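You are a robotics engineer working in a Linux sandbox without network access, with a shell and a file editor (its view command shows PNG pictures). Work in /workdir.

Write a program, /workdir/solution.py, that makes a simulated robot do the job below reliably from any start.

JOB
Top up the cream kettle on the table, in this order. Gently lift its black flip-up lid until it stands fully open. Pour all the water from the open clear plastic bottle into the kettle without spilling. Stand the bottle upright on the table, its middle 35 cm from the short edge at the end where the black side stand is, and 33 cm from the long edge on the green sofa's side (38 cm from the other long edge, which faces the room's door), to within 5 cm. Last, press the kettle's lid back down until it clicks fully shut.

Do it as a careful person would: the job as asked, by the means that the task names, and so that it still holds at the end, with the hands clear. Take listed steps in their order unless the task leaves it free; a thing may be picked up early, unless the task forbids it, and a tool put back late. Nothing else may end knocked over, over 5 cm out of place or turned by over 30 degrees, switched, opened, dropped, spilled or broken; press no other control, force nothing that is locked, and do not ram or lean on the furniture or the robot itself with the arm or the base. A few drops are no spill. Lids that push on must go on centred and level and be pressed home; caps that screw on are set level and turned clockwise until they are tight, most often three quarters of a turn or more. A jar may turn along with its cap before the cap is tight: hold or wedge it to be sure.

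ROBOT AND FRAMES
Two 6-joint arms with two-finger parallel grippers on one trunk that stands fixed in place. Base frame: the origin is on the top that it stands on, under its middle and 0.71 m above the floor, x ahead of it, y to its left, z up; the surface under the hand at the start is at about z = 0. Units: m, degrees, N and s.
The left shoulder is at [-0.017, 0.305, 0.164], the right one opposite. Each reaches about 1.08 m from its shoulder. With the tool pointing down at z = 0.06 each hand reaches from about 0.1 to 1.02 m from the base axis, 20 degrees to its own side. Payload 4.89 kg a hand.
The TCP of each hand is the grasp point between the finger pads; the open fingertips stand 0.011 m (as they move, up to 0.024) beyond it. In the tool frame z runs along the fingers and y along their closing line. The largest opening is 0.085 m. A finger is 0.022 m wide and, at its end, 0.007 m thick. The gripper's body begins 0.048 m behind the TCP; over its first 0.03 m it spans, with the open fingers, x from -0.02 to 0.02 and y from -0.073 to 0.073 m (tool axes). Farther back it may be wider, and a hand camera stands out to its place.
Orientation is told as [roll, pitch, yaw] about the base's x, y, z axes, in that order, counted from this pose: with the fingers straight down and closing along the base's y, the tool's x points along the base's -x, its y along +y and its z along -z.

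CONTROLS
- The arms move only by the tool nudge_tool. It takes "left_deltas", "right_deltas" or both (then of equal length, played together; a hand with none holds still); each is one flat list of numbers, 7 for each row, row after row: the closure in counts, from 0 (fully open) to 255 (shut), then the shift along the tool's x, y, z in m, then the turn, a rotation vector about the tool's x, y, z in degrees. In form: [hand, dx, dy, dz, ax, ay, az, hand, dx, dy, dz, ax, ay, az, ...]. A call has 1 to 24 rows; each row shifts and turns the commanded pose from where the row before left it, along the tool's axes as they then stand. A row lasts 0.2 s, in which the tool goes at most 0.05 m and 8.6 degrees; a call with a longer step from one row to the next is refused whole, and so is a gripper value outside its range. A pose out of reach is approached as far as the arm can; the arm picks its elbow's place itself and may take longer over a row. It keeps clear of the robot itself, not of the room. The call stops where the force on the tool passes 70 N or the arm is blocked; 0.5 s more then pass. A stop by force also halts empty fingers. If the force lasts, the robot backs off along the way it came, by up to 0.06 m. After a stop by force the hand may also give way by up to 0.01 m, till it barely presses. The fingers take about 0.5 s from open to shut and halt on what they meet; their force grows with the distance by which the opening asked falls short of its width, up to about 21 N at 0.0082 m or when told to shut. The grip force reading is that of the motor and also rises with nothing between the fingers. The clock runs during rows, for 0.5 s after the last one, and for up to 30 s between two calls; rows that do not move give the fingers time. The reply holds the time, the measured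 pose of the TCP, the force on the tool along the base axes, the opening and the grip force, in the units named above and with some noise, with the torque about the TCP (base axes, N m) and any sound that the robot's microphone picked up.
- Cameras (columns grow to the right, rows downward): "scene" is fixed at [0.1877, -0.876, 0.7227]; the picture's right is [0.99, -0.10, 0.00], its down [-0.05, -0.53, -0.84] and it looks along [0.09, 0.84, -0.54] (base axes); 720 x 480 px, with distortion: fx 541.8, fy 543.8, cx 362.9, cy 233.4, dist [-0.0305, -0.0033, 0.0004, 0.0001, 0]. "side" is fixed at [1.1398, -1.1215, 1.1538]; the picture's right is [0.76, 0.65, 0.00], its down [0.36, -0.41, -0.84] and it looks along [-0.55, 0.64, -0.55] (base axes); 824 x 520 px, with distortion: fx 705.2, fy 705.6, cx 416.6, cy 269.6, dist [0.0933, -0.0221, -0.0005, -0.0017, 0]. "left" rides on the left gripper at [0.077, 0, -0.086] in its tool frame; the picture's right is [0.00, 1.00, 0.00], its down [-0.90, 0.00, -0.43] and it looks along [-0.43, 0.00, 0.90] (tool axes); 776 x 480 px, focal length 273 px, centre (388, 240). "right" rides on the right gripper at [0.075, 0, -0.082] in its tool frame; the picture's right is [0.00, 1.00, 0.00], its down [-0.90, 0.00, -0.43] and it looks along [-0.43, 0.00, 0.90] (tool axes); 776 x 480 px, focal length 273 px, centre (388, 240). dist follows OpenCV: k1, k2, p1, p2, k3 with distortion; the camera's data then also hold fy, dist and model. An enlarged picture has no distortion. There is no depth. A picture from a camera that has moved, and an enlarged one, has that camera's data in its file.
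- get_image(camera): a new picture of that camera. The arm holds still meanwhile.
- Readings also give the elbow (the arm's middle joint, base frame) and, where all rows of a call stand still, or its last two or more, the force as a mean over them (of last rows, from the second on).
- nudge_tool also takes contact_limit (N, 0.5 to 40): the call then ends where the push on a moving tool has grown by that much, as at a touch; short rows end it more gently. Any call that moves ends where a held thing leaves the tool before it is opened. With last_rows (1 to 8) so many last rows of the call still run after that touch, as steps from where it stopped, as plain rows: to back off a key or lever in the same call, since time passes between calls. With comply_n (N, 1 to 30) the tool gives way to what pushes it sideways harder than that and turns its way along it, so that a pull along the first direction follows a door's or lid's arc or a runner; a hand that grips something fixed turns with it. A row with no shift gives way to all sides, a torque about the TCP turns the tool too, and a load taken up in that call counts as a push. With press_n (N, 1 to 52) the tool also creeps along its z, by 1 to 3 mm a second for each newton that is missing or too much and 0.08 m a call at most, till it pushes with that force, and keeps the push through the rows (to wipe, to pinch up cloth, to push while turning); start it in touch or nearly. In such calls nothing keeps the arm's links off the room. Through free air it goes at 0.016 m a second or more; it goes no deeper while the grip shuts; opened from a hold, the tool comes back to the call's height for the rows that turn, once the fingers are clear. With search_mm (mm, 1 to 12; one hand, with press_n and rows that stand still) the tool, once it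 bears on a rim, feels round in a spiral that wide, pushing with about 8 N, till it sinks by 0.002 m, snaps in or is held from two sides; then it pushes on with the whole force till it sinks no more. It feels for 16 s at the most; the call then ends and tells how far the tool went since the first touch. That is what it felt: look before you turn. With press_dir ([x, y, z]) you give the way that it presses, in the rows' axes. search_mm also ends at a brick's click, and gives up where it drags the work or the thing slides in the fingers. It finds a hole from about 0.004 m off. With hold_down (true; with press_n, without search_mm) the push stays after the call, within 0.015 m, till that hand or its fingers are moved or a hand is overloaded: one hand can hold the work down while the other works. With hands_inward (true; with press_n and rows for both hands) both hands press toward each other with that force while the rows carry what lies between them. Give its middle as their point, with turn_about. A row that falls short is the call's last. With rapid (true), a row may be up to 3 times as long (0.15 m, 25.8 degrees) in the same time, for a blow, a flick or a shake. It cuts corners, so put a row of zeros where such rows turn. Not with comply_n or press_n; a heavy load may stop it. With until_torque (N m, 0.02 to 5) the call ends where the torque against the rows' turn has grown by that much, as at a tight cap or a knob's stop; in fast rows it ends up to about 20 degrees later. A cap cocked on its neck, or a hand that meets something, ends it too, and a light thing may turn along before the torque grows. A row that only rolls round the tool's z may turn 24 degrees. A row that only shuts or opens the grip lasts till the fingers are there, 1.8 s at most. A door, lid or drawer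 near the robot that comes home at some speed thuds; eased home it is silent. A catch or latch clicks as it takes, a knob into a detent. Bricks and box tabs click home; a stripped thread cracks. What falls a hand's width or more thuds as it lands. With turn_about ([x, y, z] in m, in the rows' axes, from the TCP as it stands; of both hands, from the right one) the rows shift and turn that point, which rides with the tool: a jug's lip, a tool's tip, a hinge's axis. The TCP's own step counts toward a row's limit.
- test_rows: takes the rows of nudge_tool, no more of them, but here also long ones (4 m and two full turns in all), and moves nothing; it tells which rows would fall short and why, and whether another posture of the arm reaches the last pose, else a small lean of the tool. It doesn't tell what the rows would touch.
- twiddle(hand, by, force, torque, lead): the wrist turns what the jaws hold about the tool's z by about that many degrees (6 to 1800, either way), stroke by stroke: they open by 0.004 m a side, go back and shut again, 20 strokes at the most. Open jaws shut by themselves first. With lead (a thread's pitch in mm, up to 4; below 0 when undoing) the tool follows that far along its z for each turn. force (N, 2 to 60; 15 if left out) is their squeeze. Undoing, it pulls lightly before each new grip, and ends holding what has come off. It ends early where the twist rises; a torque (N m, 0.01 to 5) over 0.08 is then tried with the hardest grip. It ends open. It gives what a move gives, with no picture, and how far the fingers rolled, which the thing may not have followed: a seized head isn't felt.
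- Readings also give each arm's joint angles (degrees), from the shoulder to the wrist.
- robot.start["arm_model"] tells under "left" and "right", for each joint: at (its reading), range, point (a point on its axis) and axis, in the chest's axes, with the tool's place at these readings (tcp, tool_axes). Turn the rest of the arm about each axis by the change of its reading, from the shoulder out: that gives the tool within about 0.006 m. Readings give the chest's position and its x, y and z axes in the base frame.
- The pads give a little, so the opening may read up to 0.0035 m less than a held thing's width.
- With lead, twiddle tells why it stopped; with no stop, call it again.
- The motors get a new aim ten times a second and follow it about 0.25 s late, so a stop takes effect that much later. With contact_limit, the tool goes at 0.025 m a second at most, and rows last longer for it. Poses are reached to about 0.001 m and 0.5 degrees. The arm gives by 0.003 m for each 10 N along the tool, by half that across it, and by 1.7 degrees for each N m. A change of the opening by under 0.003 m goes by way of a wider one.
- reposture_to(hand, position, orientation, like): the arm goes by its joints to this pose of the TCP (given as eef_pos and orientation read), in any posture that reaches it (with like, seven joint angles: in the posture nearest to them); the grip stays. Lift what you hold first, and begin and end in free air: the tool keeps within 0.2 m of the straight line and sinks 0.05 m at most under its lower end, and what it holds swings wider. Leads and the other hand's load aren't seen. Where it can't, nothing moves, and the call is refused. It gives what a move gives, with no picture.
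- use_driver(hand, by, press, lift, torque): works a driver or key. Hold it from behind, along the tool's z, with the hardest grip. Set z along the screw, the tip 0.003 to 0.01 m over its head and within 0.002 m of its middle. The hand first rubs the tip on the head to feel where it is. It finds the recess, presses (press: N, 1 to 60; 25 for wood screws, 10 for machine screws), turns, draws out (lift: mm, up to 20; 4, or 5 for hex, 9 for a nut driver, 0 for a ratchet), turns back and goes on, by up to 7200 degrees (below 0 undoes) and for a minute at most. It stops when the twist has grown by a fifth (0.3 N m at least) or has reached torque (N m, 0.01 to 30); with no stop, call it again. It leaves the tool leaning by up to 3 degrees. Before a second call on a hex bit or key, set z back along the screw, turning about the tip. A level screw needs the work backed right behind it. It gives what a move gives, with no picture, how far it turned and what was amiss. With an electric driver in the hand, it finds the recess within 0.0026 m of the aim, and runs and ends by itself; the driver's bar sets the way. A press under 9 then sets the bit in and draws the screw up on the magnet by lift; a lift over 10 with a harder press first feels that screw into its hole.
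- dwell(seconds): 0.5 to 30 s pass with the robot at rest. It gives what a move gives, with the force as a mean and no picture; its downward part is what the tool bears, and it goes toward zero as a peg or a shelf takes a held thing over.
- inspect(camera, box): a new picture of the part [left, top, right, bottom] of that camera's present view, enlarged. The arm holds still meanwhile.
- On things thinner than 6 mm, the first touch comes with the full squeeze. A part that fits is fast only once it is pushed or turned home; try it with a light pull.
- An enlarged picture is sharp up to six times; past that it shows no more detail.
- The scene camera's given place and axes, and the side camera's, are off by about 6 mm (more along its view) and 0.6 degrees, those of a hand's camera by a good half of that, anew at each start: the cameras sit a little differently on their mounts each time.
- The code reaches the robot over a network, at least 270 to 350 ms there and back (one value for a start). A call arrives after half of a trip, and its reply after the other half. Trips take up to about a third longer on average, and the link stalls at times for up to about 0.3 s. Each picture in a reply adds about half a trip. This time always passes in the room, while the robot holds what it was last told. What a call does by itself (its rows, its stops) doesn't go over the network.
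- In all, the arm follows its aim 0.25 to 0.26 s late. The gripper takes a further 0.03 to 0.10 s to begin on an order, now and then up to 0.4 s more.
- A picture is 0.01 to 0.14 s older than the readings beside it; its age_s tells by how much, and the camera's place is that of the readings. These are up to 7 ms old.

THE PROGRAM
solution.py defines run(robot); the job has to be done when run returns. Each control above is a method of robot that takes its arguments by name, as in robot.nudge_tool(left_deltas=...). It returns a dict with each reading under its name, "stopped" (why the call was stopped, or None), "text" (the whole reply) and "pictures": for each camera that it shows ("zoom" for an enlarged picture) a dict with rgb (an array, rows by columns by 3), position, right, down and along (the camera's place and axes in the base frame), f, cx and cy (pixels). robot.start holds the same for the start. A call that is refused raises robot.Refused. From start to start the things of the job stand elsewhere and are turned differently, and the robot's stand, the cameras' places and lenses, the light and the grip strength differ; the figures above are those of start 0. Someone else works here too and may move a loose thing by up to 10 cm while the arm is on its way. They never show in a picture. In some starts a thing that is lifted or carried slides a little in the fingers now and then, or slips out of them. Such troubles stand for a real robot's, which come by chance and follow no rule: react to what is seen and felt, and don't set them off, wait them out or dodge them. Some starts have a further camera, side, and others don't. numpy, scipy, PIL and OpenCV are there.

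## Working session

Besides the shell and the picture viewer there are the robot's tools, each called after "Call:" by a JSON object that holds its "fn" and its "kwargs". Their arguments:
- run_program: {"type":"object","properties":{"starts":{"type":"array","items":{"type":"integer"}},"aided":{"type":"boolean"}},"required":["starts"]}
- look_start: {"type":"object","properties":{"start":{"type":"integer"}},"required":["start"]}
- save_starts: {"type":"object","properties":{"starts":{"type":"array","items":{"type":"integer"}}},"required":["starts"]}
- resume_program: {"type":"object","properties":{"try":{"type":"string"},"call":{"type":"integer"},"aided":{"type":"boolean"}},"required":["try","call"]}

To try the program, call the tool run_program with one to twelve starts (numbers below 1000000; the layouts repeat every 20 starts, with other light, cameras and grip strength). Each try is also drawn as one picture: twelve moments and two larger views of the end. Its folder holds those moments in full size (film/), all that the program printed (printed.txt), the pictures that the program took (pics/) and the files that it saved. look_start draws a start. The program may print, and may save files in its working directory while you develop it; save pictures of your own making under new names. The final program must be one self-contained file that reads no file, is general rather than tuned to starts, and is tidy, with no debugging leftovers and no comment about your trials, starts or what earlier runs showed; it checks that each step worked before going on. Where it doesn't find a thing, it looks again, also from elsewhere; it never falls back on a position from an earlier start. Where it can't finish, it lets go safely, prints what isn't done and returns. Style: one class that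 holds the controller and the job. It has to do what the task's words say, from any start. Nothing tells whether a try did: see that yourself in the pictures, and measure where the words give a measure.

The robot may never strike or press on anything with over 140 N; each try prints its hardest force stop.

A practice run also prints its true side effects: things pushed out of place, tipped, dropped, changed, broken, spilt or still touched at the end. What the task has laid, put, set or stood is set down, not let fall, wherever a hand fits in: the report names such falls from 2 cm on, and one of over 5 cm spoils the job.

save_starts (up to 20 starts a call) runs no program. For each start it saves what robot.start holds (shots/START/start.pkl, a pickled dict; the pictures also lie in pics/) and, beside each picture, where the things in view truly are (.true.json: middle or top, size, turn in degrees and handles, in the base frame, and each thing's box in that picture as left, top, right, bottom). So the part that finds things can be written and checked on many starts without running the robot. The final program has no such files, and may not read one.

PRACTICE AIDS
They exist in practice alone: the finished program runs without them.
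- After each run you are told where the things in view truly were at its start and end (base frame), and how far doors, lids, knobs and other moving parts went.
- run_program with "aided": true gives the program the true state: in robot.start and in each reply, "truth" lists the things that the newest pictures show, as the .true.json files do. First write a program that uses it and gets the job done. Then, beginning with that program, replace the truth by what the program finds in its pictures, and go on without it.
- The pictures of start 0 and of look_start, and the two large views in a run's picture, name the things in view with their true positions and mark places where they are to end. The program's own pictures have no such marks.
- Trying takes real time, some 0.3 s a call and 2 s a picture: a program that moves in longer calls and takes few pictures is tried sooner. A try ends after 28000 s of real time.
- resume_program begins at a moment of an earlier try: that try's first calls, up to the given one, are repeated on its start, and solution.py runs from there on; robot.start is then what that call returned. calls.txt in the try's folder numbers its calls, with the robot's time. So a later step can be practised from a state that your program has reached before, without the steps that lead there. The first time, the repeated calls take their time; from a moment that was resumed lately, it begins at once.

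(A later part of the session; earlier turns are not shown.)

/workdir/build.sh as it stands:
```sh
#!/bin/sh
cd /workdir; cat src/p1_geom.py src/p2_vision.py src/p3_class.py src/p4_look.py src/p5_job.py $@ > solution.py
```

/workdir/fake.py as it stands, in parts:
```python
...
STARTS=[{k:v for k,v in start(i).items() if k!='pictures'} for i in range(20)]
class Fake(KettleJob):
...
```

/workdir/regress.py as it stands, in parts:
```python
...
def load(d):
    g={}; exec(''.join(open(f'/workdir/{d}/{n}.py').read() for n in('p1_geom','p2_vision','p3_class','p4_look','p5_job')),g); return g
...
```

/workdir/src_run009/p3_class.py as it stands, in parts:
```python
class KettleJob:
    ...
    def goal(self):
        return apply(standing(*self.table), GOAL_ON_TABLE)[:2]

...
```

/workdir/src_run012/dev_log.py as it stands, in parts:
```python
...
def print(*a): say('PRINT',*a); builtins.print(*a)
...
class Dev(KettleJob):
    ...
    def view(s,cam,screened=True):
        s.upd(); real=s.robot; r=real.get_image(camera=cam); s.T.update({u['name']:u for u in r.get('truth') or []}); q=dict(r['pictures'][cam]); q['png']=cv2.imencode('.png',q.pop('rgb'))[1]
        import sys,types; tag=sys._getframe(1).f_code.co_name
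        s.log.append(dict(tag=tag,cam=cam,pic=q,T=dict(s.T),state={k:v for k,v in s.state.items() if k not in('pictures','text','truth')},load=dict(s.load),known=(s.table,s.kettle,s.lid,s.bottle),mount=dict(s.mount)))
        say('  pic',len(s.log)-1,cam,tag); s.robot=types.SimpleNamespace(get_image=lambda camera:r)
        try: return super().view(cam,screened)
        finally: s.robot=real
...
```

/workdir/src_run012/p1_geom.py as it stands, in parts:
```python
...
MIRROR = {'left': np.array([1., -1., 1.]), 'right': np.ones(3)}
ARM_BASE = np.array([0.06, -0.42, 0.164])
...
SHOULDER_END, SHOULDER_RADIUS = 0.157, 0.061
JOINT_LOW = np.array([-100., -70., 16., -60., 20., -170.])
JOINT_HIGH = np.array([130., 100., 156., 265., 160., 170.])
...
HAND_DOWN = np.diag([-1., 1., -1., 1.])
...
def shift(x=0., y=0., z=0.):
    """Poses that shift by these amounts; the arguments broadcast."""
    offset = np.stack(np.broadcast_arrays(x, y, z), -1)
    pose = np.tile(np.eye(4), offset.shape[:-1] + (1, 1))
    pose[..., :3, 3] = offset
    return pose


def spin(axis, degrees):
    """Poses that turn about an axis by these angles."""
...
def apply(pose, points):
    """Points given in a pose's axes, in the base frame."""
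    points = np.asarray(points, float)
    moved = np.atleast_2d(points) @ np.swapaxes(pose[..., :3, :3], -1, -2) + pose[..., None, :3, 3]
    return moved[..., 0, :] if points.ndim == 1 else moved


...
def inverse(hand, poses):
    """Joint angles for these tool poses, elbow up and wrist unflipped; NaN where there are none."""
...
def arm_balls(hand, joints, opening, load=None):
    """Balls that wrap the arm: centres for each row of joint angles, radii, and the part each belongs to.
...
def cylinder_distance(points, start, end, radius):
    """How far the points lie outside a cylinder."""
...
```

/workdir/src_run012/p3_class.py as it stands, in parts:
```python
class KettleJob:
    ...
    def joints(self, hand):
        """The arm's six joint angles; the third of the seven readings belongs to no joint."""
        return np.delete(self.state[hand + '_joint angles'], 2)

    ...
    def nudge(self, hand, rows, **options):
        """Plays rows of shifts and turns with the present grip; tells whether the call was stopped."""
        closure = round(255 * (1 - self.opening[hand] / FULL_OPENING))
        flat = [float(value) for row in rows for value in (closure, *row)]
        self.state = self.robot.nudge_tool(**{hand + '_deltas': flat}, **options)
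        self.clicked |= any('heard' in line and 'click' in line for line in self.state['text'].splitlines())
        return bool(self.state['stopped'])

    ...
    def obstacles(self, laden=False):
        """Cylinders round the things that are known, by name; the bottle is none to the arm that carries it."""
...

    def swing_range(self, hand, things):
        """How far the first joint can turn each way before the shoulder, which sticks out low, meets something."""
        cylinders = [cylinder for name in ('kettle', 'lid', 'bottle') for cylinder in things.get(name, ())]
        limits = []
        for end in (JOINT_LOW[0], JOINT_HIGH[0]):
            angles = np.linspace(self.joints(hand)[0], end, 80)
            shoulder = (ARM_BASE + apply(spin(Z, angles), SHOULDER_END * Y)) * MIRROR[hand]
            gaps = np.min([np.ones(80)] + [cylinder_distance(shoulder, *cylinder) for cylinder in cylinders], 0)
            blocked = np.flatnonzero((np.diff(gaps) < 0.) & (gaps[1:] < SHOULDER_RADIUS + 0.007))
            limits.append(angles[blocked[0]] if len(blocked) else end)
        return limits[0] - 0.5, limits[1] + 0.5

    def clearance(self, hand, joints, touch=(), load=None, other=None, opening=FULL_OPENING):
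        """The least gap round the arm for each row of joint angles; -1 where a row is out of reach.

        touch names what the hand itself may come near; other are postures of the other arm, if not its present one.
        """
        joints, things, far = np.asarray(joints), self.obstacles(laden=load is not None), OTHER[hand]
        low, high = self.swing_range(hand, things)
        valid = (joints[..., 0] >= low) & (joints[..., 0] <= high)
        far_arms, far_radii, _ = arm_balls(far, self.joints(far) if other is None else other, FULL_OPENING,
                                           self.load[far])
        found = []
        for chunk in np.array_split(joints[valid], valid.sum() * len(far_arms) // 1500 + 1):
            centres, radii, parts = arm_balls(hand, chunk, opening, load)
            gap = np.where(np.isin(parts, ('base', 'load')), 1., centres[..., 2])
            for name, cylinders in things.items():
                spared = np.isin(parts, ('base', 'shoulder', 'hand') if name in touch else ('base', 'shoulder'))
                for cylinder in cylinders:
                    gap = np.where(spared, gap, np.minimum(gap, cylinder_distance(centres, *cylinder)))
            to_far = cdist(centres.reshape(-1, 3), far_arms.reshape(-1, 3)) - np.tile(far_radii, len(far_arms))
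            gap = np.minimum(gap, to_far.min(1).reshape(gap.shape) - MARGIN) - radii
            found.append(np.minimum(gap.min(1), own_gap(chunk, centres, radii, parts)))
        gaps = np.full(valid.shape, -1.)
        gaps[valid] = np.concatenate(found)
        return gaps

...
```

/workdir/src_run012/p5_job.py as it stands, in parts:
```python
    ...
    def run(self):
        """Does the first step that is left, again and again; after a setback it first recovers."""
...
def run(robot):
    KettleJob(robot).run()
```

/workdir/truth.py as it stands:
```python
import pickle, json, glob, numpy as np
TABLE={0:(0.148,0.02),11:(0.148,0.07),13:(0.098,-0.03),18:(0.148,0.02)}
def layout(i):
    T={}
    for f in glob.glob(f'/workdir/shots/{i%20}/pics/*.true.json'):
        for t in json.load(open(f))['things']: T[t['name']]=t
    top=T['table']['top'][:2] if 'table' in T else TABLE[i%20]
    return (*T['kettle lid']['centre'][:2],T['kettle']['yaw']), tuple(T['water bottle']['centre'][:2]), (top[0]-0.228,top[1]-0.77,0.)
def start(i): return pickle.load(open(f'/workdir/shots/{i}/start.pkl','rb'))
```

View /workdir/runs/013_start86/film.png

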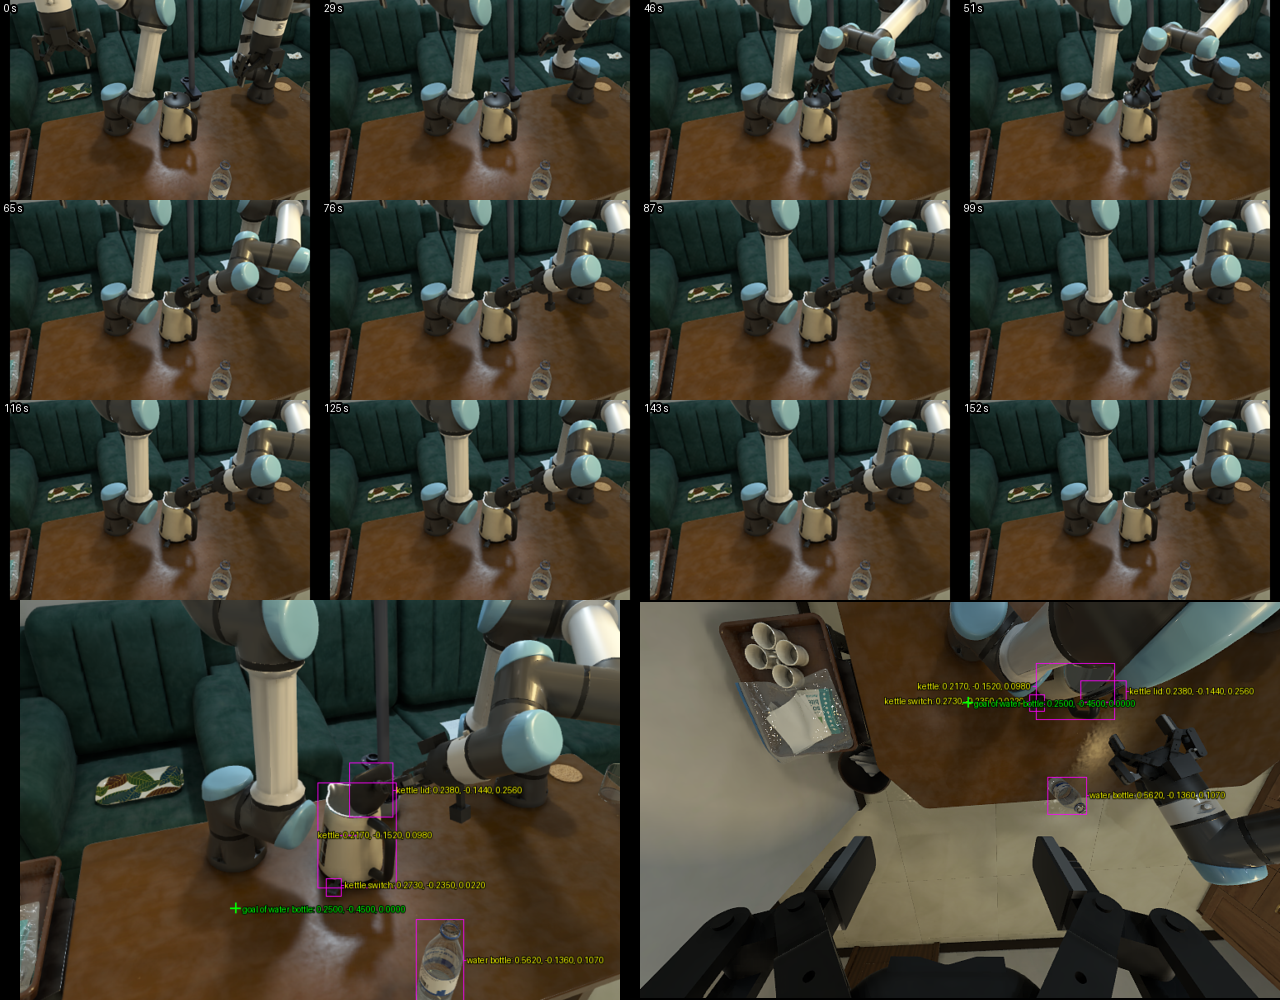

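```bash
cd /workdir; cat runs/013_start86/calls.txt | awk '{printf "%s:%s:%s  ", $1,$2,$4} END{print ""}' | sed 's/nudge_tool/n/g; s/get_image/IMG/g'; cat runs/013_start86/pics/002_right.json | head -40
```

```text
1:0.3:IMG  2:1.0:IMG  3:4.0:n  4:6.7:n  5:7.0:IMG  6:7.5:IMG  7:29.2:n  8:32.9:n  9:36.5:n  10:36.8:IMG  11:41.4:n  12:41.7:IMG  13:45.6:n  14:47.2:n  15:48.8:n  16:50.9:n  17:53.3:n  18:55.7:n  19:58.1:n  20:60.6:n  21:63.0:n  22:65.0:n  23:67.7:n  24:70.2:n  25:70.5:IMG  26:76.2:n  27:78.6:n  28:79.0:IMG  29:81.7:IMG  30:82.9:IMG  31:87.1:n  32:88.8:n  33:89.1:IMG  34:91.8:IMG  35:93.0:IMG  36:97.1:n  37:98.7:n  38:99.0:IMG  39:101.5:IMG  40:102.6:IMG  41:106.7:n  42:108.4:n  43:108.7:IMG  44:111.4:IMG  45:112.5:IMG  46:115.8:n  47:117.5:n  48:117.8:IMG  49:120.4:IMG  50:121.3:IMG  51:125.1:n  52:126.7:n  53:127.0:IMG  54:129.1:IMG  55:130.0:IMG  56:133.4:n  57:135.1:n  58:135.4:IMG  59:137.8:IMG  60:138.9:IMG  61:142.6:n  62:144.3:n  63:144.6:IMG  64:146.4:IMG  65:147.5:IMG  66:150.5:n  67:152.2:n  
{"position": [0.2793, -0.5401, 0.6007], "right": [-0.0012, 1.0, 0.0007], "down": [0.9023, 0.0008, 0.431], "along": [0.431, 0.0011, -0.9023], "f": 272.8, "cx": 388.0, "cy": 240.0, "age_s": 0.033}
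```

```bash
cd /workdir && cat > t27.py <<'EOF'
from fake import *
import glob,pickle,json
from collections import defaultdict
D=defaultdict(list)
for i in range(20): D[i].append((i,STARTS[i]))
for f in sorted(glob.glob('runs/*/log.pkl')):
    n=int(f.split('start')[1].split('/')[0])
    if n>=20:
        L=pickle.load(open(f,'rb'))
        if L: D[n%20].append((n,L[0]['state']))
pickle.dump(dict(D),open('starts.pkl','wb'))
for i in range(20):
    K,B,T=layout(i)
    print(i,round(np.hypot(K[0]-.06,K[1]+.42),3),[(n,s['right_joint angles'][0],s['left_joint angles'][0]) for n,s in D[i]])
EOF
OMP_NUM_THREADS=1 python3 t27.py; cat runs/013_start86/pics/001_left.json; cat runs/013_start901006/pics/002_right.json;  cat runs/010_start66/pics/002_right.json
```

```text
0 0.451 [(0, -25.0, 33.8), (40, -40.0, 38.4), (60, -26.3, 41.0)]
1 0.398 [(1, -26.1, 39.6), (41, -13.2, 37.6), (61, -28.9, 41.4)]
2 0.548 [(2, 34.9, -16.0), (42, 34.9, -2.6), (62, 30.3, -9.5)]
3 0.263 [(3, 0.5, 38.7), (43, 0.5, 40.6)]
4 0.427 [(4, 11.6, 28.0), (44, -1.0, 26.2), (64, 6.8, 27.4)]
5 0.34 [(5, -24.3, 37.5), (45, -21.0, 37.0), (65, -30.4, 38.8)]
6 0.29 [(6, -20.0, 37.4), (46, -22.4, 37.8), (66, -7.1, 40.1)]
7 0.287 [(7, -9.2, 43.3), (27, -5.6, 32.7), (47, -4.0, 42.4)]
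8 0.316 [(8, -38.1, 40.1), (28, -22.7, 39.3), (48, -32.1, 39.3)]
9 0.409 [(9, -4.5, 39.5), (29, -6.8, 38.8), (49, -25.3, 35.6), (69, -32.2, 30.8)]
10 0.498 [(10, 14.8, 27.8), (30, 5.1, 31.5), (50, -1.6, 33.6), (70, -9.1, 31.3)]
11 0.473 [(11, -2.7, 30.7), (31, -1.4, 33.5), (51, 12.7, 29.5)]
12 0.706 [(12, 0.5, 36.0), (32, 0.7, 34.6), (52, 0.7, 36.3)]
13 0.42 [(13, 0.5, 37.9), (33, 0.5, 38.1), (53, 0.7, 43.4)]
14 0.617 [(14, -3.3, 28.5), (34, 16.6, 26.4), (54, -4.6, 31.3)]
15 0.284 [(15, -24.1, 42.5), (35, -15.0, 37.0), (55, -26.0, 36.1)]
16 0.445 [(16, -18.1, 38.9), (36, -33.7, 41.5), (56, -40.3, 36.7)]
17 0.434 [(17, 0.3, 35.9), (37, -3.8, 26.5), (57, -6.3, 34.7)]
18 0.459 [(18, -11.9, 26.3), (38, -4.8, 35.4), (58, -5.9, 37.5)]
19 0.392 [(19, -47.3, 33.5), (59, -34.6, 38.3)]
{"position": [0.3963, -0.0331, 0.5322], "right": [-0.0007, 1.0, 0.0008], "down": [0.9027, 0.0003, 0.4301], "along": [0.4301, 0.0011, -0.9027], "f": 272.8, "cx": 388.0, "cy": 240.0, "age_s": 0.05}{"position": [0.1373, -0.3235, 0.6518], "right": [-0.0008, 1.0, -0.0003], "down": [0.9028, 0.0009, 0.4299], "along": [0.4299, 0.0001, -0.9028], "f": 272.8, "cx": 388.0, "cy": 240.0, "age_s": 0.044}{"position": [0.1602, -0.3077, 0.602], "right": [-0.001, 1.0, -0.001], "down": [0.9018, 0.0014, 0.4321], "along": [0.4321, -0.0005, -0.9018], "f": 272.8, "cx": 388.0, "cy": 240.0, "age_s": 0.092}
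```

```bash
cd /workdir && cat > t28.py <<'EOF'
import pickle,numpy as np
from truth import layout
D=pickle.load(open('starts.pkl','rb'))
for i in range(20):
    K,B,T=layout(i); print(i,np.round(K,2),np.round(B,2))
    for n,s in D[i]: print('     ',n,s['right_eef_pos'],s['right_orientation'],s['left_eef_pos'],s['left_orientation'],s['chest position'] if 'chest position' in s else '')
EOF
python3 t28.py | cut -c1-170
```

```text
0 [ 1.7e-01  2.0e-02 -5.8e+01] [ 0.42 -0.32]
      0 [0.3737, -0.4182, 0.4925] [0.0, 0.0, 0.0] [0.4744, -0.0189, 0.4462] [0.0, 0.0, 0.0] [-0.0002, 0.0001, 0.1639]
      40 [0.4388, -0.5627, 0.4734] [0.0, -0.1, 0.0] [0.3883, -0.0115, 0.53] [0.0, 0.0, 0.0] [0.0001, 0.0001, 0.1639]
      60 [0.3687, -0.4227, 0.5179] [0.0, 0.0, 0.0] [0.3862, -0.0407, 0.4781] [0.0, 0.0, 0.0] [0.0, 0.0001, 0.164]
1 [ 0.26 -0.07 42.  ] [ 0.51 -0.23]
      1 [0.3695, -0.4223, 0.5224] [0.0, 0.0, 0.0] [0.3876, -0.0253, 0.5166] [0.0, 0.0, 0.0] [-0.0002, 0.0001, 0.1639]
      41 [0.3264, -0.3446, 0.5753] [0.0, 0.0, 0.0] [0.4704, -0.065, 0.446] [0.0, 0.0, 0.0] [0.0001, 0.0002, 0.1638]
      61 [0.3935, -0.4505, 0.4992] [0.0, 0.0, 0.0] [0.3858, -0.0458, 0.5395] [0.0, 0.0, 0.0] [0.0, -0.0001, 0.1638]
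2 [ 0.12  0.12 23.  ] [ 0.38 -0.03]
      2 [0.3873, -0.0288, 0.5289] [0.0, 0.0, 0.0] [0.4114, 0.3814, 0.48] [0.0, 0.0, 0.0] [-0.0001, 0.0001, 0.164]
      42 [0.3873, -0.0281, 0.5376] [0.0, 0.0, 0.0] [0.4711, 0.3045, 0.4459] [0.0, 0.0, 0.0] [-0.0, -0.0001, 0.1639]
      62 [0.4743, -0.0228, 0.4459] [0.0, 0.0, 0.0] [0.4405, 0.3476, 0.4936] [0.0, 0.0, 0.0] [-0.0001, -0.0, 0.164]
3 [ 0.18 -0.19 69.  ] [ 0.39 -0.29]
      3 [0.5131, -0.282, 0.4336] [0.0, 0.0, 0.0] [0.3882, -0.0147, 0.495] [0.0, 0.0, 0.0] [0.0001, -0.0, 0.1639]
      43 [0.5132, -0.2821, 0.4336] [0.0, 0.0, 0.0] [0.3865, -0.036, 0.494] [0.0, 0.0, 0.0] [0.0, 0.0002, 0.1641]
4 [ 2.0e-01 -2.0e-02  2.7e+01] [0.43 0.02]
      4 [0.4269, -0.2077, 0.4686] [0.0, 0.0, 0.0] [0.3751, 0.1008, 0.4459] [0.0, 0.0, 0.1] [-0.0001, -0.0001, 0.1641]
      44 [0.4783, -0.2934, 0.4457] [0.0, 0.0, 0.0] [0.3701, 0.1178, 0.5302] [0.0, 0.0, 0.0] [0.0, -0.0001, 0.1641]
      64 [0.4077, -0.2433, 0.4686] [0.0, 0.0, 0.0] [0.3734, 0.1068, 0.4675] [0.0, 0.0, 0.0] [-0.0, 0.0001, 0.164]
5 [ 2.20e-01 -1.20e-01  1.24e+02] [ 0.58 -0.37]
      5 [0.289, -0.3766, 0.5609] [0.0, 0.0, 0.0] [0.3885, -0.0009, 0.5124] [0.0, 0.0, 0.0] [0.0001, -0.0002, 0.164]
      45 [0.2996, -0.3683, 0.5349] [0.0, 0.0, 0.0] [0.4712, -0.0573, 0.4459] [0.0, 0.0, 0.0] [0.0001, -0.0, 0.1642]
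      65 [0.3525, -0.4367, 0.5193] [-0.2, -0.1, 0.1] [0.3882, -0.015, 0.5106] [0.0, 0.0, 0.0] [-0.0, -0.0, 0.164]
6 [ 0.19 -0.16 20.  ] [ 0.56 -0.14]
      6 [0.3026, -0.3656, 0.5372] [0.0, -0.1, 0.0] [0.4706, -0.0628, 0.446] [0.0, 0.0, 0.0] [-0.0, 0.0001, 0.1642]
      46 [0.3847, -0.4083, 0.5114] [0.0, 0.0, 0.0] [0.3885, -0.0038, 0.5048] [0.0, 0.0, 0.0] [0.0001, 0.0, 0.1639]
      66 [0.2377, -0.3074, 0.5156] [-0.1, -0.1, 0.0] [0.387, -0.0309, 0.5381] [0.0, 0.0, 0.0] [-0.0, 0.0002, 0.164]
7 [ 0.18 -0.16 95.  ] [ 0.44 -0.07]
      7 [0.2315, -0.312, 0.5482] [0.0, 0.0, 0.0] [0.3823, -0.0682, 0.4458] [0.0, 0.0, 0.0] [-0.0001, 0.0001, 0.164]
      27 [0.2425, -0.3036, 0.5043] [-0.1, -0.1, 0.0] [0.4747, -0.0059, 0.446] [0.0, 0.0, 0.0] [-0.0001, -0.0001, 0.164]
      47 [0.2477, -0.2988, 0.4884] [0.0, 0.0, 0.0] [0.3841, -0.0569, 0.5135] [0.0, 0.0, 0.0] [0.0001, 0.0, 0.1639]
8 [   0.26   -0.18 -176.  ] [ 0.46 -0.46]
      8 [0.3249, -0.4577, 0.4754] [-0.1, 0.0, 0.1] [0.3871, -0.0312, 0.4866] [0.0, 0.0, 0.0] [-0.0001, 0.0, 0.164]
      28 [0.2942, -0.3724, 0.5442] [0.0, 0.0, 0.0] [0.3879, -0.021, 0.5374] [0.0, 0.0, 0.0] [-0.0001, 0.0002, 0.164]
      48 [0.2674, -0.392, 0.5696] [0.0, 0.0, 0.0] [0.3878, -0.0215, 0.4937] [0.0, 0.0, 0.0] [-0.0, -0.0, 0.164]
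9 [  0.23  -0.05 -24.  ] [ 0.49 -0.14]
      9 [0.3603, -0.3092, 0.5482] [0.0, 0.0, 0.0] [0.3876, -0.0237, 0.5318] [0.0, 0.0, 0.0] [0.0001, -0.0001, 0.164]
      29 [0.3507, -0.3194, 0.5099] [-0.1, -0.1, 0.1] [0.3882, -0.0156, 0.4989] [0.0, 0.0, 0.0] [0.0, 0.0, 0.1641]
      49 [0.3727, -0.4189, 0.4838] [0.0, 0.0, 0.0] [0.3878, 0.0205, 0.5371] [0.0, 0.0, 0.0] [0.0002, -0.0, 0.1641]
      69 [0.4712, -0.5199, 0.4724] [0.0, 0.0, 0.0] [0.4745, 0.0169, 0.4459] [0.0, 0.0, 0.0] [0.0001, 0.0001, 0.1639]
10 [2.2e-01 5.0e-02 5.5e+01] [ 0.48 -0.17]
      10 [0.3258, -0.2106, 0.5328] [0.0, 0.0, 0.0] [0.3749, 0.1025, 0.4459] [0.0, 0.0, 0.0] [-0.0, 0.0002, 0.164]
      30 [0.4006, -0.2549, 0.4925] [0.0, 0.0, 0.0] [0.3827, 0.065, 0.4458] [0.0, 0.0, 0.0] [-0.0, -0.0001, 0.164]
      50 [0.4757, -0.2978, 0.4458] [0.0, 0.0, 0.0] [0.386, 0.0426, 0.521] [0.0, 0.0, 0.0] [-0.0, 0.0002, 0.164]
      70 [0.4425, -0.345, 0.4876] [0.0, 0.0, 0.0] [0.3828, 0.0671, 0.5164] [0.0, 0.0, 0.0] [-0.0001, -0.0001, 0.1638]
11 [  0.2    0.03 -26.  ] [ 0.5  -0.12]
      11 [0.3673, -0.3004, 0.5724] [0.0, 0.0, 0.0] [0.3813, 0.073, 0.4458] [0.0, 0.0, 0.0] [0.0, -0.0002, 0.164]
      31 [0.373, -0.2933, 0.5273] [0.0, 0.0, 0.0] [0.386, 0.0436, 0.4788] [0.0, 0.0, 0.0] [-0.0001, 0.0001, 0.1641]
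      51 [0.3165, -0.2245, 0.5255] [0.0, 0.0, 0.0] [0.4736, 0.0326, 0.446] [0.0, 0.0, 0.0] [-0.0, -0.0, 0.1639]
12 [  0.26   0.26 -74.  ] [ 0.51 -0.6 ]
      12 [0.513, -0.2821, 0.4337] [0.0, 0.0, 0.0] [0.388, 0.0163, 0.5143] [0.0, 0.0, 0.0] [-0.0001, 0.0001, 0.1638]
      32 [0.3836, -0.2819, 0.4716] [0.0, 0.0, 0.0] [0.3873, 0.0321, 0.4717] [0.0, 0.0, 0.0] [0.0001, -0.0002, 0.164]
      52 [0.3837, -0.2819, 0.4982] [0.0, 0.0, 0.0] [0.3882, 0.0127, 0.4986] [0.0, 0.0, 0.0] [-0.0001, -0.0001, 0.164]
13 [ 1.50e-01 -1.00e-02 -1.44e+02] [ 0.53 -0.41]
      13 [0.5134, -0.2823, 0.4337] [0.0, 0.0, 0.0] [0.4696, -0.068, 0.4459] [0.0, 0.0, 0.0] [0.0002, -0.0001, 0.164]
      33 [0.5129, -0.2821, 0.4337] [0.0, 0.0, 0.0] [0.3882, -0.0071, 0.5216] [0.0, 0.0, 0.0] [-0.0, 0.0001, 0.164]
      53 [0.3837, -0.282, 0.4974] [0.0, 0.0, 0.0] [0.3823, -0.0686, 0.4973] [0.0, 0.0, 0.0] [-0.0001, -0.0, 0.1639]
14 [4.4e-01 7.0e-02 9.7e+01] [ 0.52 -0.29]
      14 [0.3649, -0.3035, 0.546] [0.0, 0.0, 0.0] [0.4726, 0.0433, 0.445] [0.0, 0.0, 0.0] [-0.0001, 0.0001, 0.1639]
      34 [0.3335, -0.1986, 0.5261] [0.0, 0.0, 0.0] [0.4697, 0.0671, 0.4447] [0.0, 0.0, 0.0] [0.0, 0.0, 0.1639]
      54 [0.3597, -0.31, 0.5579] [0.0, 0.0, 0.0] [0.3825, 0.0671, 0.4947] [0.0, 0.0, 0.0] [0.0001, -0.0002, 0.1642]
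15 [ 2.00e-01 -1.70e-01  1.75e+02] [ 0.44 -0.08]
      15 [0.2897, -0.3759, 0.5627] [0.0, 0.0, 0.0] [0.384, -0.0584, 0.5401] [0.0, 0.0, 0.0] [0.0001, 0.0, 0.1638]
      35 [0.2158, -0.3229, 0.5594] [0.0, 0.0, 0.0] [0.4711, -0.0576, 0.4456] [0.0, 0.0, 0.0] [-0.0001, -0.0001, 0.164]
      55 [0.2839, -0.3803, 0.569] [0.0, 0.0, 0.0] [0.4724, -0.0463, 0.4457] [0.0, 0.0, 0.0] [-0.0, 0.0001, 0.164]
16 [ 3.20e-01 -6.00e-02 -1.43e+02] [ 0.3  -0.33]
      16 [0.3094, -0.3603, 0.5546] [0.0, 0.0, 0.0] [0.3882, -0.0166, 0.5008] [0.0, 0.0, 0.0] [-0.0, -0.0, 0.1641]
      36 [0.264, -0.3946, 0.5439] [-0.1, -0.1, 0.0] [0.3856, -0.0465, 0.5117] [0.0, 0.0, 0.1] [0.0001, 0.0001, 0.1639]
      56 [0.44, -0.5661, 0.4788] [0.0, 0.0, 0.1] [0.4719, -0.0536, 0.4462] [0.0, 0.0, 0.0] [-0.0001, -0.0001, 0.1642]
17 [ 2.5e-01 -3.0e-02 -1.0e+02] [ 0.57 -0.09]
      17 [0.3801, -0.2845, 0.5055] [0.0, 0.0, 0.0] [0.388, 0.0164, 0.5348] [0.0, 0.0, 0.0] [0.0001, 0.0001, 0.164]
      37 [0.3631, -0.3057, 0.5528] [0.0, 0.0, 0.0] [0.47, 0.0665, 0.4461] [0.0, -0.1, 0.0] [-0.0002, -0.0002, 0.1641]
      57 [0.353, -0.3173, 0.5565] [0.0, 0.0, 0.0] [0.3872, 0.0307, 0.4888] [0.0, 0.0, 0.0] [0.0001, 0.0001, 0.1641]
18 [ 3.00e-01 -3.00e-02 -1.35e+02] [ 0.6 -0.2]
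      18 [0.4301, -0.3602, 0.4989] [0.1, 0.0, 0.0] [0.4698, 0.0677, 0.446] [0.0, 0.0, 0.0] [0.0001, -0.0, 0.1639]
      38 [0.3589, -0.3106, 0.5127] [0.0, 0.0, 0.0] [0.3877, 0.0233, 0.4808] [0.0, 0.0, 0.0] [-0.0001, 0.0001, 0.164]
      58 [0.3547, -0.3157, 0.5533] [0.0, 0.0, 0.0] [0.3885, -0.0006, 0.4889] [0.0, 0.0, 0.0] [0.0, 0.0002, 0.1639]
19 [ 0.27 -0.09 61.  ] [ 0.37 -0.38]
      19 [0.3767, -0.5653, 0.5004] [-0.1, 0.0, 0.1] [0.4746, -0.0144, 0.4665] [0.0, 0.0, 0.0] [-0.0, 0.0001, 0.1641]
      59 [0.3372, -0.4487, 0.4888] [-0.2, 0.0, 0.1] [0.3883, -0.0095, 0.5307] [0.0, 0.0, 0.1] [-0.0, 0.0001, 0.1639]
```

Call:
{"fn": "save_starts", "kwargs": {"starts": [106,126,146,166,186,206,103,123,143,163,183,107,127,147,167,187,115,135,155,175]}}

```text
shots/106: start.pkl, pics/000_scene.true.json, pics/000_right.true.json, pics/000_left.true.json, pics/000_side.true.json
shots/126: start.pkl, pics/000_scene.true.json, pics/000_right.true.json, pics/000_left.true.json, pics/000_side.true.json
shots/146: start.pkl, pics/000_scene.true.json, pics/000_right.true.json, pics/000_left.true.json, pics/000_side.true.json
shots/166: start.pkl, pics/000_scene.true.json, pics/000_right.true.json, pics/000_left.true.json, pics/000_side.true.json
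shots/186: start.pkl, pics/000_scene.true.json, pics/000_right.true.json, pics/000_left.true.json, pics/000_side.true.json
shots/206: start.pkl, pics/000_scene.true.json, pics/000_right.true.json, pics/000_left.true.json, pics/000_side.true.json
shots/103: start.pkl, pics/000_scene.true.json, pics/000_right.true.json, pics/000_left.true.json, pics/000_side.true.json
shots/123: start.pkl, pics/000_scene.true.json, pics/000_right.true.json, pics/000_left.true.json, pics/000_side.true.json
shots/143: start.pkl, pics/000_scene.true.json, pics/000_right.true.json, pics/000_left.true.json, pics/000_side.true.json
shots/163: start.pkl, pics/000_scene.true.json, pics/000_right.true.json, pics/000_left.true.json, pics/000_side.true.json
shots/183: start.pkl, pics/000_scene.true.json, pics/000_right.true.json, pics/000_left.true.json, pics/000_side.true.json
shots/107: start.pkl, pics/000_scene.true.json, pics/000_right.true.json, pics/000_left.true.json, pics/000_side.true.json
shots/127: start.pkl, pics/000_scene.true.json, pics/000_right.true.json, pics/000_left.true.json, pics/000_side.true.json
shots/147: start.pkl, pics/000_scene.true.json, pics/000_right.true.json, pics/000_left.true.json, pics/000_side.true.json
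shots/167: start.pkl, pics/000_scene.true.json, pics/000_right.true.json, pics/000_left.true.json, pics/000_side.true.json
shots/187: start.pkl, pics/000_scene.true.json, pics/000_right.true.json, pics/000_left.true.json, pics/000_side.true.json
shots/115: start.pkl, pics/000_scene.true.json, pics/000_right.true.json, pics/000_left.true.json, pics/000_side.true.json
shots/135: start.pkl, pics/000_scene.true.json, pics/000_right.true.json, pics/000_left.true.json, pics/000_side.true.json
shots/155: start.pkl, pics/000_scene.true.json, pics/000_right.true.json, pics/000_left.true.json, pics/000_side.true.json
shots/175: start.pkl, pics/000_scene.true.json, pics/000_right.true.json, pics/000_left.true.json, pics/000_side.true.json
```

```bash
cd /workdir; cat > t29.py <<'EOF'
from fake import *
import pickle,glob
D=pickle.load(open('starts.pkl','rb'))
for f in sorted(glob.glob('shots/*/start.pkl')):
    n=int(f.split('/')[1])
    if n>=20 and n not in [m for m,_ in D[n%20]]: D[n%20].append((n,{k:v for k,v in pickle.load(open(f,'rb')).items() if k!='pictures'}))
pickle.dump(D,open('starts.pkl','wb'))
for i in (3,6,7,15):
    K,B,T=layout(i); K=np.array(K); K[:2]-=.003*np.array([np.cos(np.radians(K[2])),np.sin(np.radians(K[2]))])
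    print('layout',i,K,'closest q1',round(np.degrees(np.arctan2(K[1]+.42,K[0]-.06))-90,1))
    for n,s in D[i]:
        j=Fake(s,K,B,T); j.table,j.kettle,j.bottle=T,K,np.array(B); j.lid=82.
        print('  ',n,s['right_joint angles'][0],s['right_eef_pos'],np.round(j.swing_range('right',j.obstacles()),1))
    ang=np.arange(-60,20,5.); sh=ARM_BASE+apply(spin(Z,ang),SHOULDER_END*Y)
    print('   gap',dict(zip(ang.astype(int).tolist(),np.round(1e3*(np.min([cylinder_distance(sh,*c) for nme in('kettle','lid') for c in j.obstacles()[nme]],0)-SHOULDER_RADIUS)).astype(int).tolist())))
EOF
OMP_NUM_THREADS=1 python3 t29.py
```

```text
layout 3 [ 0.183 -0.191 69.   ] closest q1 -28.2
   3 0.5 [0.5131, -0.282, 0.4336] [ -2.5 130.5]
   43 0.5 [0.5132, -0.2821, 0.4336] [ -2.5 130.5]
   103 0.5 [0.5133, -0.2819, 0.4336] [ -2.5 130.5]
   123 0.6 [0.2652, -0.2839, 0.474] [ -2.4 130.5]
   143 0.5 [0.5132, -0.2819, 0.4336] [ -2.5 130.5]
   163 0.5 [0.5131, -0.282, 0.434] [ -2.5 130.5]
   183 0.5 [0.5133, -0.2819, 0.4337] [ -2.5 130.5]
   gap {-60: 17, -55: 4, -50: -9, -45: -21, -40: -30, -35: -37, -30: -39, -25: -37, -20: -30, -15: -20, -10: -8, -5: 1, 0: 13, 5: 25, 10: 38, 15: 51}
layout 6 [ 0.188 -0.162 20.   ] closest q1 -26.4
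   6 -20.0 [0.3026, -0.3656, 0.5372] [-20.5 130.5]
   46 -22.4 [0.3847, -0.4083, 0.5114] [-22.9 130.5]
   66 -7.1 [0.2377, -0.3074, 0.5156] [-14.7 130.5]
   106 -21.9 [0.2968, -0.3708, 0.502] [-22.4 130.5]
   126 -12.6 [0.3282, -0.3427, 0.523] [-14.2 130.5]
   146 -14.5 [0.3216, -0.349, 0.5546] [-15.  130.5]
   166 -12.7 [0.3282, -0.3429, 0.5668] [-14.3 130.5]
   186 -8.5 [0.2335, -0.3107, 0.5255] [-14.8 130.5]
   206 -10.6 [0.2273, -0.3149, 0.5331] [-14.5 130.5]
   gap {-60: 50, -55: 38, -50: 27, -45: 18, -40: 10, -35: 5, -30: 2, -25: 1, -20: 3, -15: 7, -10: 10, -5: 16, 0: 24, 5: 34, 10: 46, 15: 58}
layout 7 [ 0.175 -0.16  95.   ] closest q1 -23.9
   7 -9.2 [0.2315, -0.312, 0.5482] [ -9.7 130.5]
   27 -5.6 [0.2425, -0.3036, 0.5043] [ -9.7 130.5]
   47 -4.0 [0.2477, -0.2988, 0.4884] [-10.6 130.5]
   107 -15.2 [0.3189, -0.3516, 0.5216] [-15.7 130.5]
   127 -3.1 [0.251, -0.2963, 0.5307] [ -9.7 130.5]
   147 -13.4 [0.3252, -0.3456, 0.5188] [-13.9 130.5]
   167 -15.1 [0.2156, -0.3233, 0.5215] [-15.6 130.5]
   187 -15.8 [0.3167, -0.3536, 0.5252] [-16.3 130.5]
   gap {-60: 40, -55: 27, -50: 16, -45: 7, -40: -1, -35: -6, -30: -7, -25: -5, -20: -2, -15: 2, -10: 7, -5: 15, 0: 25, 5: 35, 10: 47, 15: 60}
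layout 15 [  0.203  -0.173 175.   ] closest q1 -30.1
   15 -24.1 [0.2897, -0.3759, 0.5627] [-24.6 130.5]
   35 -15.0 [0.2158, -0.3229, 0.5594] [-16.6 130.5]
   55 -26.0 [0.2839, -0.3803, 0.569] [-26.5 130.5]
   115 -14.9 [0.2161, -0.3226, 0.5501] [-16.5 130.5]
   135 -30.7 [0.2714, -0.3893, 0.4833] [-100.5  130.5]
   155 -24.8 [0.2881, -0.3771, 0.5264] [-25.3 130.5]
   175 -22.1 [0.2962, -0.3708, 0.562] [-22.6 130.5]
   gap {-60: 38, -55: 27, -50: 18, -45: 10, -40: 3, -35: 0, -30: -2, -25: 0, -20: 4, -15: 10, -10: 18, -5: 25, 0: 27, 5: 31, 10: 38, 15: 46}
```

```bash
cd /workdir && python3 - <<'EOF'
p='src/p3_class.py'; s=open(p).read()
old=s[s.index("    def swing_range"):s.index("    def clearance")]
new='''    def swing_range(self, hand, things):
        """How far the first joint can turn each way before the shoulder, which sticks out low, meets something.

        It has no way round, so after setbacks it may pass closer, into the slack that the cylinders have.
        """
        cylinders = [cylinder for name in ('kettle', 'lid', 'bottle') for cylinder in things.get(name, ())]
        room = SHOULDER_RADIUS + 0.007 - 0.005 * min(self.setbacks, 2)
        limits = []
        for end in (JOINT_LOW[0], JOINT_HIGH[0]):
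            angles = np.linspace(self.joints(hand)[0], end, 80)
            shoulder = (ARM_BASE + apply(spin(Z, angles), SHOULDER_END * Y)) * MIRROR[hand]
            gaps = np.min([np.ones(80)] + [cylinder_distance(shoulder, *cylinder) for cylinder in cylinders], 0)
            blocked = np.flatnonzero((np.diff(gaps) < 0.) & (gaps[1:] < room))
            limits.append(angles[blocked[0]] if len(blocked) else end)
        return limits[0] - 0.5, limits[1] + 0.5

'''
open(p,'w').write(s.replace(old,new))
EOF
cat > fake_var.py <<'EOF'
# the 20 layouts with varied start postures and noisy estimates
from fake import *
import pickle
D=pickle.load(open('starts.pkl','rb'))
def with_tcp(st,hand,p):
    st=dict(st); P=shift(*p)@HAND_DOWN; q=inverse(hand,P[None])[0]
    if np.isnan(q).any(): return None
    st[hand+'_eef_pos']=np.array(p); st[hand+'_orientation']=np.zeros(3); st[hand+'_joint angles']=np.insert(q,2,0); return st
def case(seed,far=False):
    i=seed%20; rng=np.random.default_rng(seed); K,B,T=layout(i); K=np.array(K); B=np.array(B); T=np.array(T); K[:2]-=.003*np.array([np.cos(np.radians(K[2])),np.sin(np.radians(K[2]))])
    while True:
        st=D[i][rng.integers(len(D[i]))][1]; p=np.array(st['right_eef_pos'])+rng.uniform(-1,1,3)*(.08,.16,.03)
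        if far: p=np.array([rng.uniform(.26,.47),rng.uniform(-.58,-.42),rng.uniform(.47,.56)])
        st=with_tcp(st,'right',p)
        if st is None or np.linalg.norm(p-st['left_eef_pos'])<.28 or p[0]<.21: continue
        j=Fake(st,K,B,T); j.table,j.kettle,j.bottle=T,K,B; ob=j.obstacles(); c,r,_=arm_balls('right',j.joints('right'),.085)
        if min((cylinder_distance(c,*cy)-r).min() for n in('kettle','bottle') for cy in ob[n])>-.003 and j.clearance('left',[j.joints('left')])[0]>0: break
    return st,K+rng.normal(size=3)*(.0015,.0015,1.2),B+rng.normal(size=2)*.0015,T+rng.normal(size=3)*(.005,.006,.3)
def go(name,st,K,B,T):
    j=Fake(st,K,B,T); t=time.time(); f=io.StringIO()
    with contextlib.redirect_stdout(f):
        try: j.run()
        except ValueError as e: print('CRASH',e)
    L=f.getvalue().splitlines()
    print(name,'q1',round(st['right_joint angles'][0]),''.join(j.info),'rows',j.rows,'gap',round(j.worst*1e3),f'{time.time()-t:.0f}s',L[-1][:60] if not L[-1].startswith('Done') else 'ok',len(L)-1,sorted(set(L[:-1])) or '',flush=True)
if __name__=='__main__':
    for seed in eval(sys.argv[1]): go(f'{seed} L{seed%20}',*case(seed,len(sys.argv)>2))
EOF
export OMP_NUM_THREADS=1; python3 fake_var.py "[6+20*k for k in range(6)]+[15,35,55]" far > o0.txt 2>&1 & 
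OMP_NUM_THREADS=1 python3 fake_var.py "[7,27,47,3,23,8,28,5,25]" far > o1.txt 2>&1; wait; cat o0.txt o1.txt | cut -c1-260
```

```text
Still running in the background as job /tmp/bash_jobs.1000/027cd103a851 (pid 6449).
```

```bash
cd /workdir && cat o0.txt o1.txt | cut -c1-260; ps aux | grep fake_var | head
```

```text
7 L7 q1 -51  rows 86 gap 13 9s Not done: open the lid; pour the water; stand the bottle at  9 ['Setback: neither hand has a free way to the lid.']
27 L7 q1 -50  rows 83 gap 12 9s Not done: open the lid; pour the water; stand the bottle at  9 ['Setback: neither hand has a free way to the lid.']
47 L7 q1 -46  rows 83 gap 7 9s Not done: open the lid; pour the water; stand the bottle at  9 ['Setback: neither hand has a free way to the lid.']
3 L3 q1 -69  rows 89 gap 9 9s Not done: open the lid; pour the water; stand the bottle at  9 ['Setback: neither hand has a free way to the lid.']
23 L3 q1 -57  rows 83 gap 3 9s Not done: open the lid; pour the water; stand the bottle at  9 ['Setback: neither hand has a free way to the lid.']
8 L8 q1 -34 r rows 641 gap 21 26s ok 0 
28 L8 q1 -62 r rows 664 gap 21 24s ok 0 
5 L5 q1 -60 r rows 646 gap 21 14s ok 0 
25 L5 q1 -67 r rows 673 gap 21 10s ok 0 
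agent     6472  0.0  0.0   4320  2672 ?        S    02:18   0:00 grep fake_var
```

```bash
cd /workdir && kill -- -$(cat /tmp/bash_jobs.1000/027cd103a851/pid); cat > t30.py <<'EOF'
from fake_var import *
import fake
fr=fake.find_route
def g(start,goal,low,high,weight,gaps,rng):
    t=time.time(); r=fr(start,goal,low,high,weight,gaps,rng); print('route',start,goal,gaps(start[None]),gaps(goal[None]),None if r is None else len(r),round(time.time()-t,1),flush=True); return r
fake.find_route=g
st,K,B,T=case(int(sys.argv[1]),True); print(st['right_joint angles'],K)
j=Fake(st,K,B,T); j.run()
EOF
OMP_NUM_THREADS=1 timeout 150 python3 t30.py 6 2>&1 | cut -c1-220
```

```text
[-27.208  -7.464   0.     68.923  61.459  90.    -27.208] [ 0.19  -0.161 21.797]
route [42.055 18.239 40.326 33.676 69.209 37.418] [ 42.055 -15.     48.     33.     90.     37.418] [0.081] [0.07] 25 0.1
route [-27.208  -1.87   55.493  24.561 104.022 -23.557] [ 36.532 -34.756 116.569  81.813  90.     14.736] [0.023] [0.07] None 18.3
route [-27.208  -1.87   55.493  24.561 104.022 -23.557] [ 36.532 -34.756 116.569  81.813  90.     14.736] [0.023] [0.07] None 15.5
route [-27.208  -1.87   55.493  24.561 104.022 -23.557] [ 32.547 -22.664 108.795  71.382  87.233  10.392] [0.023] [0.072] None 17.9
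Setback: neither hand has a free way to the lid.
route [-25.225   9.659  32.669  12.849 103.052 -21.777] [ 36.532 -34.756 116.569  81.813  90.     14.736] [0.012] [0.07] 73 0.1
route [28.032 10.744 79.889 45.803 85.595  4.418] [-10.603  43.475  55.384  24.796  49.217  10.566] [0.063] [0.018] 41 12.0
route [  0.562  -0.135   0.035 127.5  ] [  0.035  -0.162   0.117 270.   ] [0.018] [0.018] 89 11.6
route [ 42.055 -15.     48.     33.     90.     37.418] [ 32.224  -3.274  61.453  59.122  67.018 -87.585] [0.07] [0.082] 28 0.1
route [ 32.224  -3.274  61.453  59.122  67.018 -87.585] [ 32.224 -15.     48.     33.     90.    -87.585] [0.082] [0.07] 17 0.1
route [  0.035  -0.162   0.117 270.   ] [  0.253  -0.458   0.035 150.   ] [0.018] [0.035] None 27.7
route [  0.035  -0.162   0.117 270.   ] [  0.253  -0.458   0.035 142.5  ] [0.018] [0.041] None 18.8
```

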